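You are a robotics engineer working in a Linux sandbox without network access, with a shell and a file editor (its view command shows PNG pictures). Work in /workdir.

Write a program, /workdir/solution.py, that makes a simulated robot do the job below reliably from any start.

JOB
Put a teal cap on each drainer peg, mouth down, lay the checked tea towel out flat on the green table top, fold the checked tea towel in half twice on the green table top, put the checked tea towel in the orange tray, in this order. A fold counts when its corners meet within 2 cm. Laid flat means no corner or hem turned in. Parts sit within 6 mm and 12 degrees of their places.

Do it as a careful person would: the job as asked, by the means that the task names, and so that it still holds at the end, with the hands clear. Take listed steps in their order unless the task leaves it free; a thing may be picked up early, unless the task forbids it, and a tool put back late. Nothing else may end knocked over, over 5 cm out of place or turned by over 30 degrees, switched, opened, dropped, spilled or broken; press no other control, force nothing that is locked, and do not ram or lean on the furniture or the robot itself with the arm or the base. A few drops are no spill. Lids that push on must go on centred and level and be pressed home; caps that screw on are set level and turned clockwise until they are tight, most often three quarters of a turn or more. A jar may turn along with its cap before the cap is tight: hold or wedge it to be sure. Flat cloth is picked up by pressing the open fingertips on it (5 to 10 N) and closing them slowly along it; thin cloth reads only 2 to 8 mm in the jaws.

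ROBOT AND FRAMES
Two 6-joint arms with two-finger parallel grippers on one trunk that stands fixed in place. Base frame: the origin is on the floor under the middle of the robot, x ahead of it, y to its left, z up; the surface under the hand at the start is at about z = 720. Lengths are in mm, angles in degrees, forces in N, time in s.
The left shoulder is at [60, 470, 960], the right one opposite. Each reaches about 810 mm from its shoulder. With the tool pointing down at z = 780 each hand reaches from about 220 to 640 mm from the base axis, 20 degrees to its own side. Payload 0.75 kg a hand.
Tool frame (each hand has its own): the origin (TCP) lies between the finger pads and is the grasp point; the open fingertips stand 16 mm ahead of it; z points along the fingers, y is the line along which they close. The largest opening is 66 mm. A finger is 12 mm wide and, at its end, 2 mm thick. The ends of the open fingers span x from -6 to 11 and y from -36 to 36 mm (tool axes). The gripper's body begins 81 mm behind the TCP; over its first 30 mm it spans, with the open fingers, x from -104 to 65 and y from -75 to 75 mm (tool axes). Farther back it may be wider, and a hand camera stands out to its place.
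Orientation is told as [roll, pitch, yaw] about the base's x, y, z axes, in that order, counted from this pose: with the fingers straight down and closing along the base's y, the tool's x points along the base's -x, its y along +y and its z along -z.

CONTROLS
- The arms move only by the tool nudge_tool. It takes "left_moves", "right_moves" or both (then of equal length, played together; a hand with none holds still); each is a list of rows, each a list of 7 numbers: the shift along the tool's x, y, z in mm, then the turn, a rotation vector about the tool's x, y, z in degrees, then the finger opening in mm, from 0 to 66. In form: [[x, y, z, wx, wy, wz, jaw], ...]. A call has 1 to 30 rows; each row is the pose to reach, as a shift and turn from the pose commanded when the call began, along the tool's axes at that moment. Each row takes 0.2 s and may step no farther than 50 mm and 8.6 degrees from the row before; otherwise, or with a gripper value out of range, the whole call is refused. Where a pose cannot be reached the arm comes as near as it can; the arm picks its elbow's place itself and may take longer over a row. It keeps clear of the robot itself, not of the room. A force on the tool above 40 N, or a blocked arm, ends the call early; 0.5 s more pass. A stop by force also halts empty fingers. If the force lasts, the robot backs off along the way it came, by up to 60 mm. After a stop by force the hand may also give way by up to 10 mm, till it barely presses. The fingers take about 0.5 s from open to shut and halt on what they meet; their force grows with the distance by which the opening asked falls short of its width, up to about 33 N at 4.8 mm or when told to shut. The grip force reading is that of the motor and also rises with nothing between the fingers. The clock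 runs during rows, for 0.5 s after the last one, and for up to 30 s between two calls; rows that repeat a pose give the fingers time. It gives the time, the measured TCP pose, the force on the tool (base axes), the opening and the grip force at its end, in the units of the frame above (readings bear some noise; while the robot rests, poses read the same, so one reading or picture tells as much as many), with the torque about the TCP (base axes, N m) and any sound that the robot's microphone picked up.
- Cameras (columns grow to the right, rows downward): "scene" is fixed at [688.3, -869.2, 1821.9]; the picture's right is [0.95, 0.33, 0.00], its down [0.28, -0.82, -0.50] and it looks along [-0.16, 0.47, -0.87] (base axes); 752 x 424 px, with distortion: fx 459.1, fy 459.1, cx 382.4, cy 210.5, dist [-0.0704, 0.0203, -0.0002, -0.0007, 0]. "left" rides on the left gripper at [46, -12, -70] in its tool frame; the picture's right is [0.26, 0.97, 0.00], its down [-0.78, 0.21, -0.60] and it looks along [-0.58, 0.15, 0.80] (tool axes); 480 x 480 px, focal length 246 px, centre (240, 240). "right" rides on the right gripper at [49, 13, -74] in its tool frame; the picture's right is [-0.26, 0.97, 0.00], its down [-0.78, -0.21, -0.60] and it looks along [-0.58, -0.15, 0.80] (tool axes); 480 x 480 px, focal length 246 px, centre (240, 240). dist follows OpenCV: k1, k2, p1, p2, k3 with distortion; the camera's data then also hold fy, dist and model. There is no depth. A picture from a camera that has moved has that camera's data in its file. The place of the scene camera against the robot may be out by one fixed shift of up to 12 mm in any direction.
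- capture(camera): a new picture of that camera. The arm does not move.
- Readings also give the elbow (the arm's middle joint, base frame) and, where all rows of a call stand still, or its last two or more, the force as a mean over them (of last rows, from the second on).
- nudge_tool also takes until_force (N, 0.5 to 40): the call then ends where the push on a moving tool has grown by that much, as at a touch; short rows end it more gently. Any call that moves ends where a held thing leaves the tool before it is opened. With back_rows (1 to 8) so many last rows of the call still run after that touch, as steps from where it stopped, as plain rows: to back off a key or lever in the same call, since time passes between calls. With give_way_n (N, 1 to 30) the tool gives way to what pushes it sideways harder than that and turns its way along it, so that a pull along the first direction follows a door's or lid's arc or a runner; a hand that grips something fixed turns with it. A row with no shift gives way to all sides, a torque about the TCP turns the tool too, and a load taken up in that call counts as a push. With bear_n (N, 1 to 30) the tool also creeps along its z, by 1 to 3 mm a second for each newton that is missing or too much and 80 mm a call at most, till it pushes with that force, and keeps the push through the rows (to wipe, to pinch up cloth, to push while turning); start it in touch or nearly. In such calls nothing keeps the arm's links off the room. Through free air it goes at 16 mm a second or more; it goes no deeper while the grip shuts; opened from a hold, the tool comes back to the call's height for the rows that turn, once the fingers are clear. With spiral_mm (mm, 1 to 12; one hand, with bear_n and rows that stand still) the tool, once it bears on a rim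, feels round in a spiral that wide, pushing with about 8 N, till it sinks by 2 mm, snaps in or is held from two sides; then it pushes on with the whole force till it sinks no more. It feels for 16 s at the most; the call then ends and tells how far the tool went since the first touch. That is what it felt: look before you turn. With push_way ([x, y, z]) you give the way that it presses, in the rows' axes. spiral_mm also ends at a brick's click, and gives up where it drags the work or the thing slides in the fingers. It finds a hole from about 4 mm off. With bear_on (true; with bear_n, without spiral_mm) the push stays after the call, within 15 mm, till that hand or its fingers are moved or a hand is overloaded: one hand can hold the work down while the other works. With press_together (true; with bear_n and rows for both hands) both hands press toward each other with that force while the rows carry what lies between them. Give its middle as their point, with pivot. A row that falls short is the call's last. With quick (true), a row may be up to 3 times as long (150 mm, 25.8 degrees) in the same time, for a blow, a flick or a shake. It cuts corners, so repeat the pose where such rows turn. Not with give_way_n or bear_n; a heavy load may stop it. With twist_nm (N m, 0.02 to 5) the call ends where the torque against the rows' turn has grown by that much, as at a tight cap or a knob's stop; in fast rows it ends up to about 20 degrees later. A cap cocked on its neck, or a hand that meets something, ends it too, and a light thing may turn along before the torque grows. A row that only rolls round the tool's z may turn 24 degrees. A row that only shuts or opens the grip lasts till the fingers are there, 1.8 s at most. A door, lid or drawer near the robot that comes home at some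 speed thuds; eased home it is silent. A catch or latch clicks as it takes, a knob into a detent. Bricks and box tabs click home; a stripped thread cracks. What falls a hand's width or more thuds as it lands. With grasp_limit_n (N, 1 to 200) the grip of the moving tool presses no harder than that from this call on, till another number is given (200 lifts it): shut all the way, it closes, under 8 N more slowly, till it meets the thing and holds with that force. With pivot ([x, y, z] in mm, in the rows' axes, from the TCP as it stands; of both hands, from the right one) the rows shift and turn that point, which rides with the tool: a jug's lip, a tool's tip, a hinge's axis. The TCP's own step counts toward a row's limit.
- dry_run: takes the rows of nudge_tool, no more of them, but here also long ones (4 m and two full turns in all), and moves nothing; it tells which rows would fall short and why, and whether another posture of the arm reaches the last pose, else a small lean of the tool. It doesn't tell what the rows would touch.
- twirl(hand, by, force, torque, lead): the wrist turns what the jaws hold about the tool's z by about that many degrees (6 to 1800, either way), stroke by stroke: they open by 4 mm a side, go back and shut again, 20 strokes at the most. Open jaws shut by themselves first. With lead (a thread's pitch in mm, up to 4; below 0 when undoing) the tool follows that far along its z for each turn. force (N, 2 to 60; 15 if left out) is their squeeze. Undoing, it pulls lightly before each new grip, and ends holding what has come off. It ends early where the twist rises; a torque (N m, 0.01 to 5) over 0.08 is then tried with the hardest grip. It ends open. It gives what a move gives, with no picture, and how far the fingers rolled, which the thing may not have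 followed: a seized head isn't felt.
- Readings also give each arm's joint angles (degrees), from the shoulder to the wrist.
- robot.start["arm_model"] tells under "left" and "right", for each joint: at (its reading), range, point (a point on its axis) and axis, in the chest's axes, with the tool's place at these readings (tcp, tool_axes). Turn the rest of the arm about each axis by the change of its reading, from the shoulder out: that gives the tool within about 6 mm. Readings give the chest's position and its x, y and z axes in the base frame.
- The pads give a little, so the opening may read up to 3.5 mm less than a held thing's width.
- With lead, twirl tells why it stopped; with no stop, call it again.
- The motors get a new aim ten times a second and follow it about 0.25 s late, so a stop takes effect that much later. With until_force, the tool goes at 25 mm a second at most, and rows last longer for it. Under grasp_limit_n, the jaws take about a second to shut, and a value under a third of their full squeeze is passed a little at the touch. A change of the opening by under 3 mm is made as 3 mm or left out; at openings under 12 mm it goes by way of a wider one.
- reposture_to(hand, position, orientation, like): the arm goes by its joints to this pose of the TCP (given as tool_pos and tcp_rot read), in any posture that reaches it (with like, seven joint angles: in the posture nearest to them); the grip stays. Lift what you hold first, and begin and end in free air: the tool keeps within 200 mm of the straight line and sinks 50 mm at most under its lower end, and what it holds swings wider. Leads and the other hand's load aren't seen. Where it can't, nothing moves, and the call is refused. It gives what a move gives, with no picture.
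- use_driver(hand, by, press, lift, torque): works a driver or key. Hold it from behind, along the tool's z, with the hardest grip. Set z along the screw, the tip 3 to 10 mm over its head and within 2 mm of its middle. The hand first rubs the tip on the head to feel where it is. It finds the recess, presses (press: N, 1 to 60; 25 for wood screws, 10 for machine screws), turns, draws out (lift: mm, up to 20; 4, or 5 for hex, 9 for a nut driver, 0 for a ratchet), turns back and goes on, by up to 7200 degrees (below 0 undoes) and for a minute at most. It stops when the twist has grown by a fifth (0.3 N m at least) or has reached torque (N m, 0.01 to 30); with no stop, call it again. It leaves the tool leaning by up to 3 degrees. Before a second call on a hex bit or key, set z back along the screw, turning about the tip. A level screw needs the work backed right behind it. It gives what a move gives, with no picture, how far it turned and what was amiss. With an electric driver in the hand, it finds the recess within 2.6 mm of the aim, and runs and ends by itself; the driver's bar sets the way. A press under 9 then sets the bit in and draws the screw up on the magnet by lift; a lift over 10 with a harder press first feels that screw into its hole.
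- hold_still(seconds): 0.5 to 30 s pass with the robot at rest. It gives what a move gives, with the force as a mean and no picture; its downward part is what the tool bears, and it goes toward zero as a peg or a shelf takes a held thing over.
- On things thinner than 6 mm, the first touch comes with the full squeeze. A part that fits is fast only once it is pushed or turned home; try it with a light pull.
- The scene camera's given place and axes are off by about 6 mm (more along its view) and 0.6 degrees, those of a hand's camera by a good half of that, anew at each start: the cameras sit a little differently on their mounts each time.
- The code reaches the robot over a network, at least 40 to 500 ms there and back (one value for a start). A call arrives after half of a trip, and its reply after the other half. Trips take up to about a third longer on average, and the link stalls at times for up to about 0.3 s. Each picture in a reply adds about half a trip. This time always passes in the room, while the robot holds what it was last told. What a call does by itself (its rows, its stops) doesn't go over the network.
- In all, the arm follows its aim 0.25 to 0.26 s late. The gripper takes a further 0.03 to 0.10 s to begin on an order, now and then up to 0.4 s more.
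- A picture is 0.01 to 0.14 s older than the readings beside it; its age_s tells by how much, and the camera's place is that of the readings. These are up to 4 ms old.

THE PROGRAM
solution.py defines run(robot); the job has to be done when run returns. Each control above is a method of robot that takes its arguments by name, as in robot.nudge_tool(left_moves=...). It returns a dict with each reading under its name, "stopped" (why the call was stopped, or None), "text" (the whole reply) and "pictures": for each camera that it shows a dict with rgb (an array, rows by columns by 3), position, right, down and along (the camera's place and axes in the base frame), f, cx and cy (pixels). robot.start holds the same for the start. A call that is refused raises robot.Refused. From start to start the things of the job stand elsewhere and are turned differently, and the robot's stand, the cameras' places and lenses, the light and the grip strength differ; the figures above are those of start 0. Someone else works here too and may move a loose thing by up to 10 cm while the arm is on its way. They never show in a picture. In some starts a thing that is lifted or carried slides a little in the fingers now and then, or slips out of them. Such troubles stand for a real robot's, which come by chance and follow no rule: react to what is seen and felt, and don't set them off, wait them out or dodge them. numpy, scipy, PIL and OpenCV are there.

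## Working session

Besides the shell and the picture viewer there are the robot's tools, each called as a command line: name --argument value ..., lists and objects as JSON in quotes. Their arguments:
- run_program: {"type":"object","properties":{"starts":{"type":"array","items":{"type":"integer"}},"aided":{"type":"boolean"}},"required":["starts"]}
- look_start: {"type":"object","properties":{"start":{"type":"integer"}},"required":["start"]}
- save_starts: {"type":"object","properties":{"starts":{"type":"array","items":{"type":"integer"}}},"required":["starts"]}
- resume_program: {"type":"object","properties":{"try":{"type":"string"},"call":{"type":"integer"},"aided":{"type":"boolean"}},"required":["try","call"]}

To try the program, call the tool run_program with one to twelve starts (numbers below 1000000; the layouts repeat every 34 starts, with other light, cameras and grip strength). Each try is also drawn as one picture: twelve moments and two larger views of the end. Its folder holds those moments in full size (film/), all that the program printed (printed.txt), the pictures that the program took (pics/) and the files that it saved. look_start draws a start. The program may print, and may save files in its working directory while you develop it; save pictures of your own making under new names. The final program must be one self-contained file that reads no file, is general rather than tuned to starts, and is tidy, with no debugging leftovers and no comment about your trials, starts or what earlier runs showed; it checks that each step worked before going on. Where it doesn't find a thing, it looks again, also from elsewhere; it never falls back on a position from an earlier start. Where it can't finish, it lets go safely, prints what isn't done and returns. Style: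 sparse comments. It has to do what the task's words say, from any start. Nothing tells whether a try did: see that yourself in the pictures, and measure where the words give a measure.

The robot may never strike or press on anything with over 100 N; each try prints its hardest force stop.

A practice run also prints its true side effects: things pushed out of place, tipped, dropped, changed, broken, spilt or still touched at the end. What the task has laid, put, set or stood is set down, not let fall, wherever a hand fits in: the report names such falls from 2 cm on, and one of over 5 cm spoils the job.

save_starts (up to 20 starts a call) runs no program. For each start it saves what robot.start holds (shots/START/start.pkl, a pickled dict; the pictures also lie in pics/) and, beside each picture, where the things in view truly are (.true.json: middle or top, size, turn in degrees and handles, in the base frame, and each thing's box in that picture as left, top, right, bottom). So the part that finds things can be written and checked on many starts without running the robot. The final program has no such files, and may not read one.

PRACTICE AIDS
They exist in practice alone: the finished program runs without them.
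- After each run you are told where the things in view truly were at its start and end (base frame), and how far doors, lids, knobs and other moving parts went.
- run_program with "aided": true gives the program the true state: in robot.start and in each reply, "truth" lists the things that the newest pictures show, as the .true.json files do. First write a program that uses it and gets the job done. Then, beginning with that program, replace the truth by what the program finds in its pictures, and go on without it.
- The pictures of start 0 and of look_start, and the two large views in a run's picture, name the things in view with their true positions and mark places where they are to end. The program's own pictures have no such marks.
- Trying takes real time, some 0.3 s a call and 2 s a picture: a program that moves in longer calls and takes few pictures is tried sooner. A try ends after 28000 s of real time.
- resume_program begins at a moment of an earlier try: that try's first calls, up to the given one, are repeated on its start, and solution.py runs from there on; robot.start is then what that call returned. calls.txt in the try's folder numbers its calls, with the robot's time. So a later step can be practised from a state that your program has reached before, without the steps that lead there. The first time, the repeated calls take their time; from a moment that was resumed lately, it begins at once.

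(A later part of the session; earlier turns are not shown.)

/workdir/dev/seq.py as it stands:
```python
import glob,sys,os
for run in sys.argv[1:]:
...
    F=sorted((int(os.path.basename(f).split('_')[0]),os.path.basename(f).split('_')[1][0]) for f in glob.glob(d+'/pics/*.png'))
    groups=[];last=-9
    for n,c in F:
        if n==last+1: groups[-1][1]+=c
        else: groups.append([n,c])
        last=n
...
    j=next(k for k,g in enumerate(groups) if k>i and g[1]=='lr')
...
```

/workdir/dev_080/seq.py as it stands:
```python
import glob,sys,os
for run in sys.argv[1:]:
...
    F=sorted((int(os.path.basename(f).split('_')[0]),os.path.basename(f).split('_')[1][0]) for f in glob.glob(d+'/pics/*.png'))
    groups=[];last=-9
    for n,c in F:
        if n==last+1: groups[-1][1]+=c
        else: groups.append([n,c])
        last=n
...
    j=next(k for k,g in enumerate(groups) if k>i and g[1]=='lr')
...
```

```bash
cd /workdir; cat dev/g2.py; python3 dev/g2.py <<'EOF'
324 [[531.0, -308.0, 725.0], [526.0, -313.0, 726.0], [522.0, -308.0, 727.0], [530.0, -325.0, 725.0]]
325 [[536.0, -293.0, 726.0], [535.0, -303.0, 728.0], [530.0, -302.0, 729.0], [536.0, -305.0, 725.0]]
326 [[494.0, -253.0, 726.0], [494.0, -265.0, 728.0], [488.0, -264.0, 730.0], [493.0, -263.0, 725.0]]
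327 [[480.0, -261.0, 725.0], [478.0, -267.0, 726.0], [469.0, -269.0, 727.0], [480.0, -278.0, 725.0]]
328 [[537.0, -304.0, 725.0], [537.0, -314.0, 728.0], [534.0, -307.0, 729.0], [537.0, -321.0, 725.0]]
329 [[482.0, -244.0, 726.0], [482.0, -255.0, 728.0], [477.0, -254.0, 730.0], [482.0, -257.0, 725.0]]
330 [[528.0, -292.0, 725.0], [536.0, -301.0, 728.0], [529.0, -299.0, 729.0], [529.0, -305.0, 725.0]]
331 [[476.0, -266.0, 725.0], [474.0, -272.0, 727.0], [467.0, -273.0, 728.0], [477.0, -280.0, 725.0]]
332 [[489.0, -232.0, 726.0], [489.0, -244.0, 728.0], [483.0, -246.0, 729.0], [488.0, -246.0, 725.0]]
333 [[483.0, -234.0, 725.0], [485.0, -246.0, 728.0], [481.0, -246.0, 729.0], [482.0, -250.0, 725.0]]
334 [[533.0, -293.0, 726.0], [535.0, -304.0, 728.0], [532.0, -301.0, 730.0], [533.0, -305.0, 725.0]]
335 [[554.0, -287.0, 726.0], [549.0, -296.0, 727.0], [544.0, -295.0, 729.0], [552.0, -299.0, 725.0]]
EOF
python3 dev/seq.py 090; ls runs/090_start335 runs/090_start335/film; cmp solution.py dev/final_090.py && echo same
```

```text
import sys,re,numpy as np
for l in sys.stdin:
    m=re.match(r'(\d+) (\[\[.*\]\])',l)
    if m:
        P=np.array(eval(m.group(2)),float); D=np.linalg.norm(P[:,None]-P,axis=-1)
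        print(m.group(1),'max %.1f'%D.max(),'sides',np.round([D[0,1],D[1,2],D[2,3],D[3,0]],1),'diag',np.round([D[0,2],D[1,3]],1))
324 max 18.9 sides [ 7.1  6.5 18.9 17. ] diag [ 9.2 12.7]
325 max 12.0 sides [10.2  5.2  7.8 12. ] diag [11.2  3.7]
326 max 13.2 sides [12.2  6.4  7.1 10.1] diag [13.2  3.7]
327 max 17.0 sides [ 6.4  9.3 14.4 17. ] diag [13.7 11.2]
328 max 17.0 sides [10.4  7.7 14.9 17. ] diag [5.8 7.6]
329 max 13.0 sides [11.2  5.5  7.7 13. ] diag [11.9  3.6]
330 max 13.0 sides [12.4  7.3  7.2 13. ] diag [8.1 8.6]
331 max 14.0 sides [ 6.6  7.1 12.6 14. ] diag [11.8  8.8]
332 max 15.5 sides [12.2  6.4  6.4 14.1] diag [15.5  3.7]
333 max 16.0 sides [12.5  4.1  5.7 16. ] diag [12.8  5.8]
334 max 12.0 sides [11.4  4.7  6.5 12. ] diag [9.  3.7]
335 max 13.2 sides [10.3  5.5  9.8 12.2] diag [13.2  4.7]
090 324 lr239 r245 l268 .lr282 r289 l312 .lr328 r333 l356 lr359 l362 l364 .rs381 ...r403 s411 rs418 r422 r424
090 325 lr184 s187 .........lr242 r249 l272 lr276 l279 l281 .rs299 ...r320 s328 rs335 r339 r341
090 326 lr227 r232 l254 lr258 l261 l263 .rs281 ..rs295 ...r316 .r335 s345 rs352 r356 r358
090 327 lr239 r246 l270 lr273 l276 l278 .rs298 ...r319 s327 rs334 r338 r340
090 328 lr233 r238 l261 lr265 l268 l270 .rs286 ...r307 s315 rs322 r326
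090 329 lr245 r250 l274 lr278 l281 l283 .rs299 ...r320 s328 rs335 r339 r341
090 330 lr235 r243 l266 lr269 l272 l275 .rs291 ...r312 s322 rs329 r333 r335
090 331 lr243 r250 l272 lr276 l279 l281 .rs297 ...r318 s328 rs335 r339 r341
090 332 lr268 r274 l295 lr299 l302 l304 .rs323 ...r345 s355 rs362 r366 r368
090 333 lr247 r254 l277 lr281 l284 l286 .rs302 ...r323 s331 rs338 r342 r344
090 334 lr236 r241 l267 lr270 l273 l275 .rs291 ...r312 s320 rs327 r331 r333
090 335 lr243 r250 l273 .lr287 r292 l315 .lr329 r334 l356 .lr372 r379 l401 .lr416 r423 l445 lr448 l451 l454 .rs472 ...r493 s503 rs510 r514 r516
runs/090_start335:
calls.txt
film
film.png
pics
printed.txt
solution.py

runs/090_start335/film:
00_0s.png
01_45s.png
02_115s.png
03_180s.png
04_246s.png
05_328s.png
06_415s.png
07_505s.png
08_612s.png
09_731s.png
10_844s.png
11_900s.png
same
```

View /workdir/runs/090_start335/film.png

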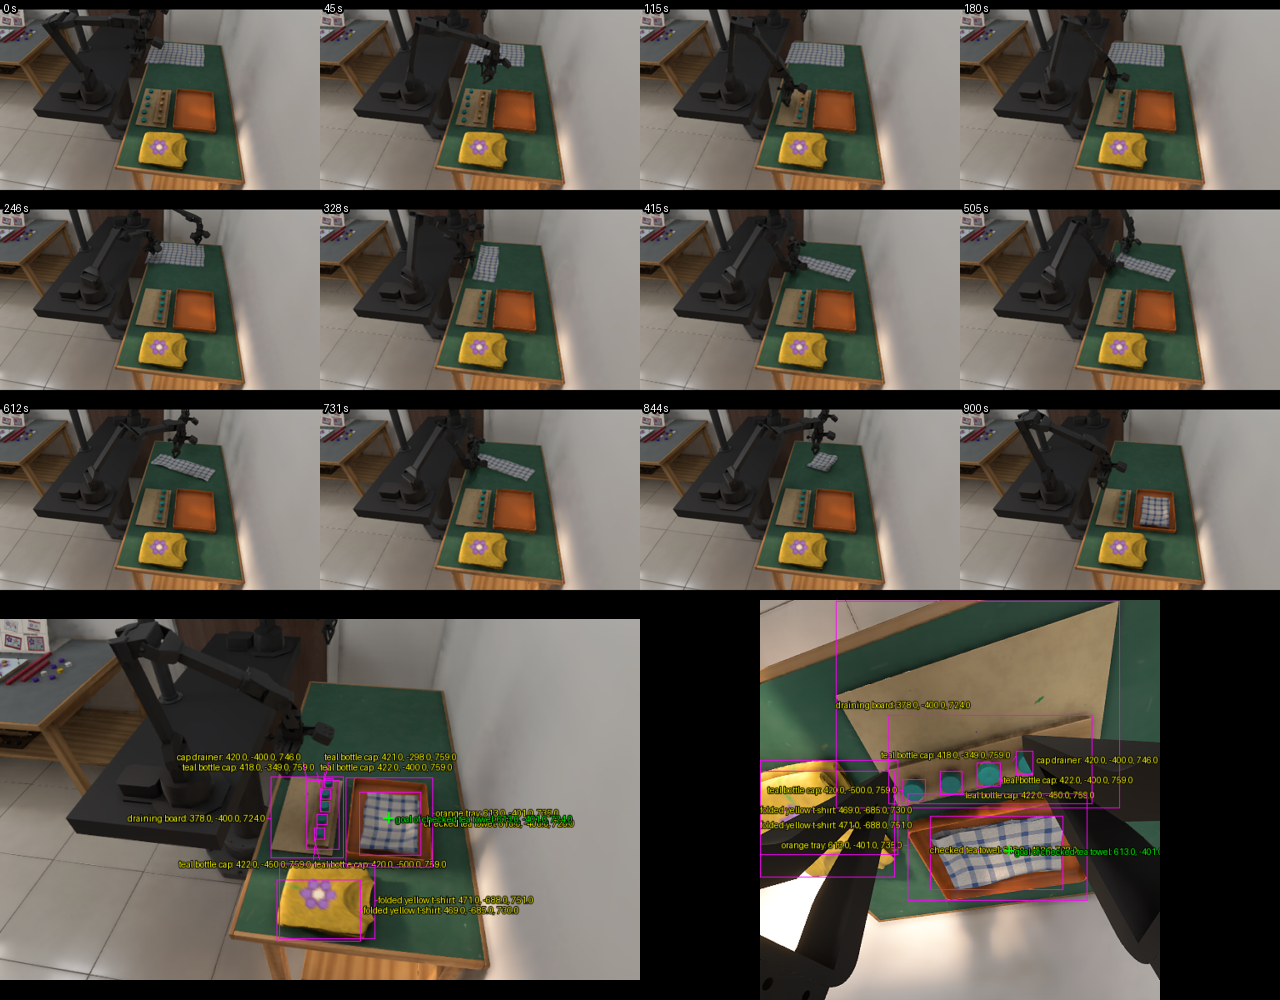

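```bash
cd /workdir; export OMP_NUM_THREADS=1; python3 - <<'EOF'
import cv2, glob, numpy as np, re
T = []
for d in sorted(glob.glob('runs/090_start*')):
    ps = sorted(glob.glob(d + '/pics/*_right.png'), key=lambda p: int(re.findall(r'(\d+)_right', p)[0]))
    k = [l.split() for l in open(d + '/calls.txt')]
    ss = sorted(int(re.findall(r'(\d+)_scene', p)[0]) for p in glob.glob(d + '/pics/*_scene.png'))
    n = max(s for s in ss if any(int(re.findall(r'(\d+)_right', p)[0]) == s - 1 for p in ps))
    im = cv2.imread([p for p in ps if int(re.findall(r'(\d+)_right', p)[0]) == n - 1][0])
    im = cv2.resize(im[:400], None, fx=.7, fy=.7, interpolation=cv2.INTER_AREA)
    cv2.putText(im, d[-3:], (5, 22), 0, .7, (0, 255, 255), 2); T.append(im)
cv2.imwrite('v/a.png', np.vstack([np.hstack(T[i:i + 4]) for i in range(0, 12, 4)]))
EOF
cat dev/seq.py; cat runs/090_start*/printed.txt | sort | uniq -c
```

```text
import glob,sys,os
for run in sys.argv[1:]:
  for d in sorted(glob.glob("/workdir/runs/%s_start*"%run)):
    F=sorted((int(os.path.basename(f).split('_')[0]),os.path.basename(f).split('_')[1][0]) for f in glob.glob(d+'/pics/*.png'))
    groups=[];last=-9
    for n,c in F:
        if n==last+1: groups[-1][1]+=c
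        else: groups.append([n,c])
        last=n
    i=next(k for k,g in enumerate(groups) if g[0]>60 and g[1] in ('lrs','slr'))
    j=next(k for k,g in enumerate(groups) if k>i and g[1]=='lr')
    print(run,d[-3:],' '.join(('.' if g[1] in ('lrs','slr') else g[1]+str(g[0])) for g in groups[j:]).replace('. ','.')[:170])
     12 The job is done.
```

View /workdir/v/a.png

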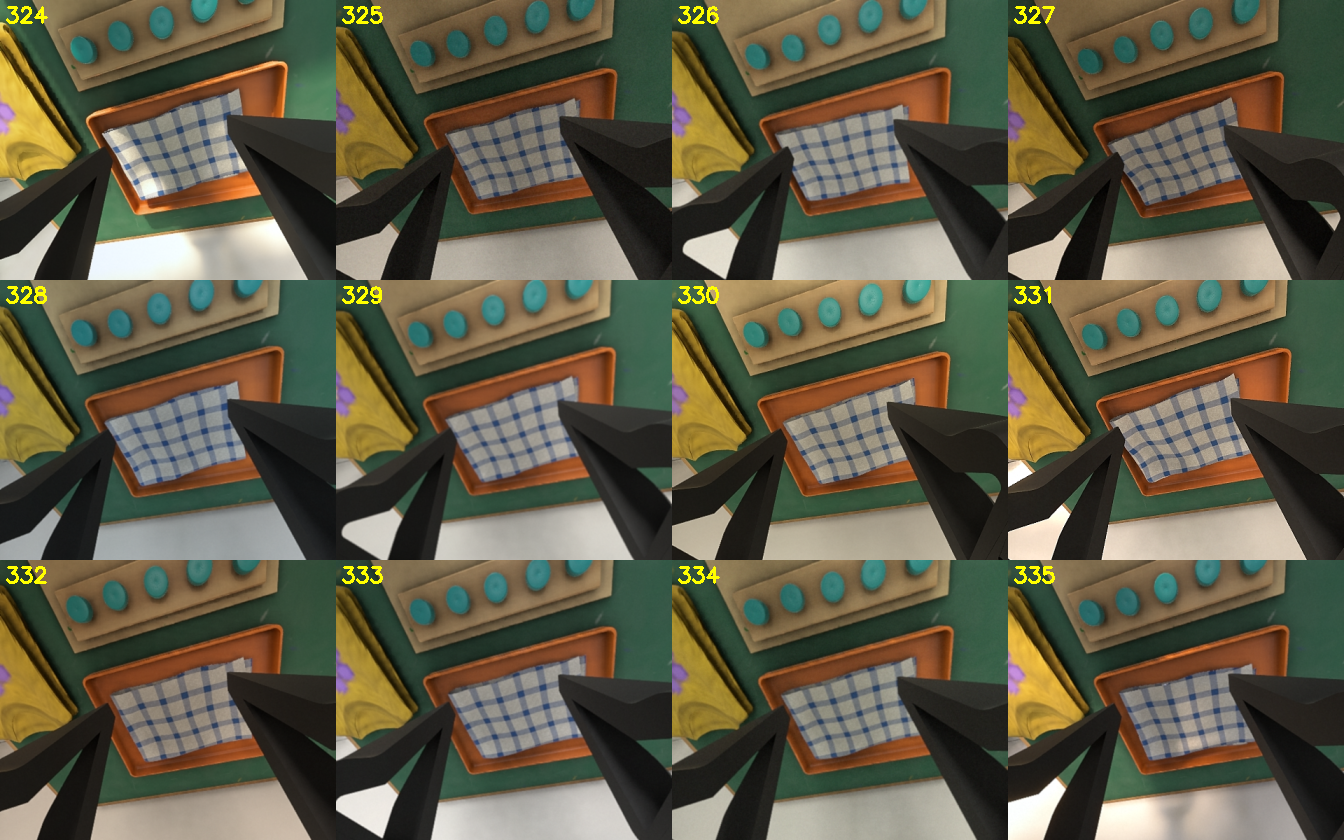

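View /workdir/runs/090_start325/film.png

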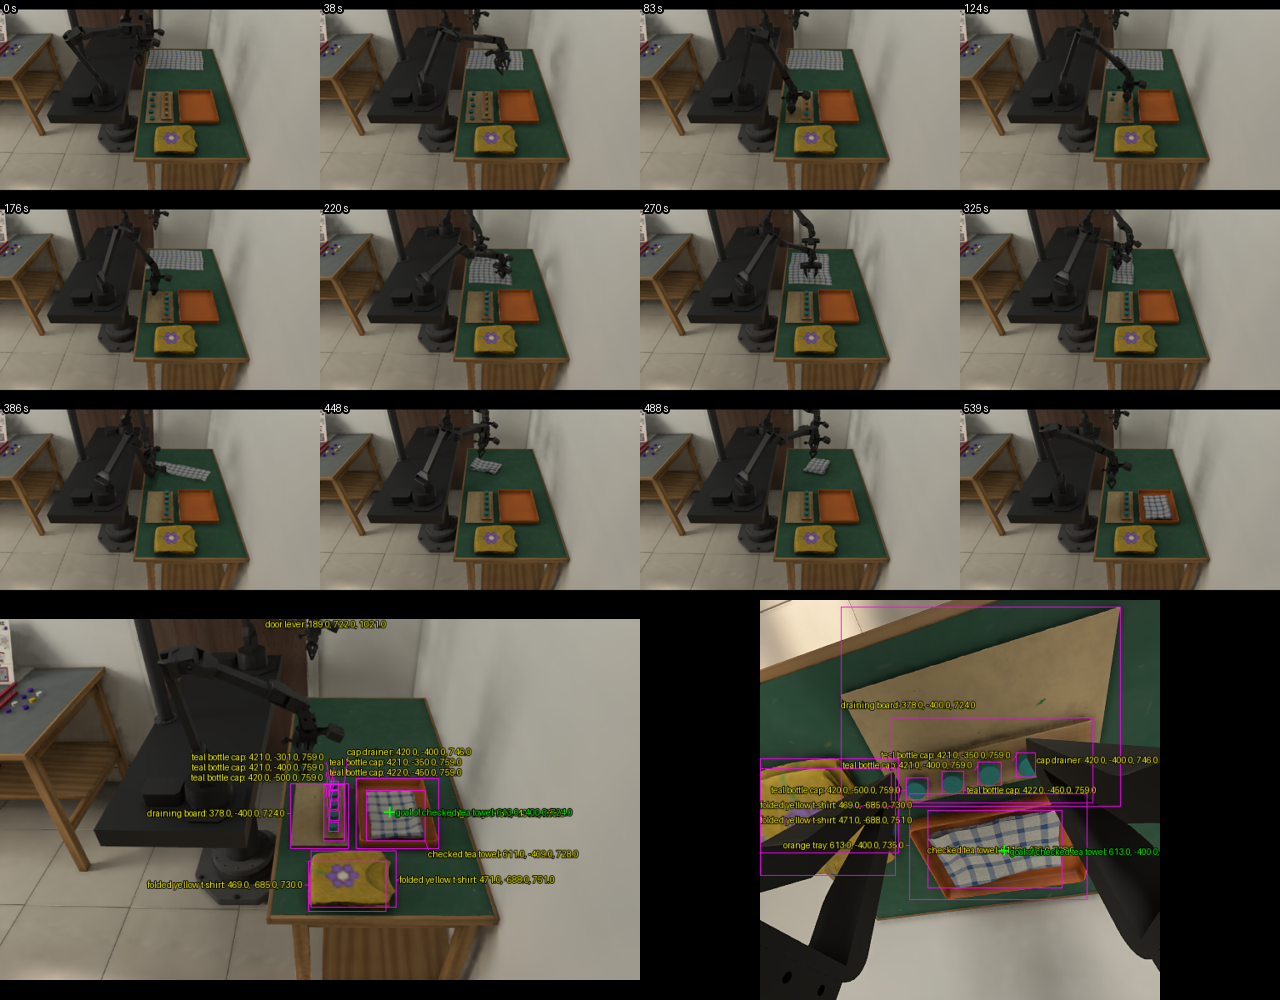

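```bash
cd /workdir; cmp solution.py runs/090_start335/solution.py && echo "identical to the tested file"; grep -n "peek\|open(\|pickle\|truth\|imwrite\|print(" solution.py; grep -n "^import\|^from" solution.py; grep -n "#" solution.py
```

```text
identical to the tested file
1604:            print('Not done: %s (%s).' % ('; '.join(name for name, _ in todo[i:]), trouble))
1606:    print('The job is done.')
2:import itertools
4:import cv2
5:import numpy as np
6:from scipy.ndimage import binary_fill_holes, distance_transform_edt, map_coordinates
7:from scipy.optimize import least_squares, minimize
8:from scipy.spatial.transform import Rotation
28:# ---------------------------------------------------------------- geometry
130:# ---------------------------------------------------------------- arms
380:# ---------------------------------------------------------------- pictures
536:# ---------------------------------------------------------------- calibration
772:# ---------------------------------------------------------------- caps
1017:# ---------------------------------------------------------------- towel
1570:# ---------------------------------------------------------------- the job
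```

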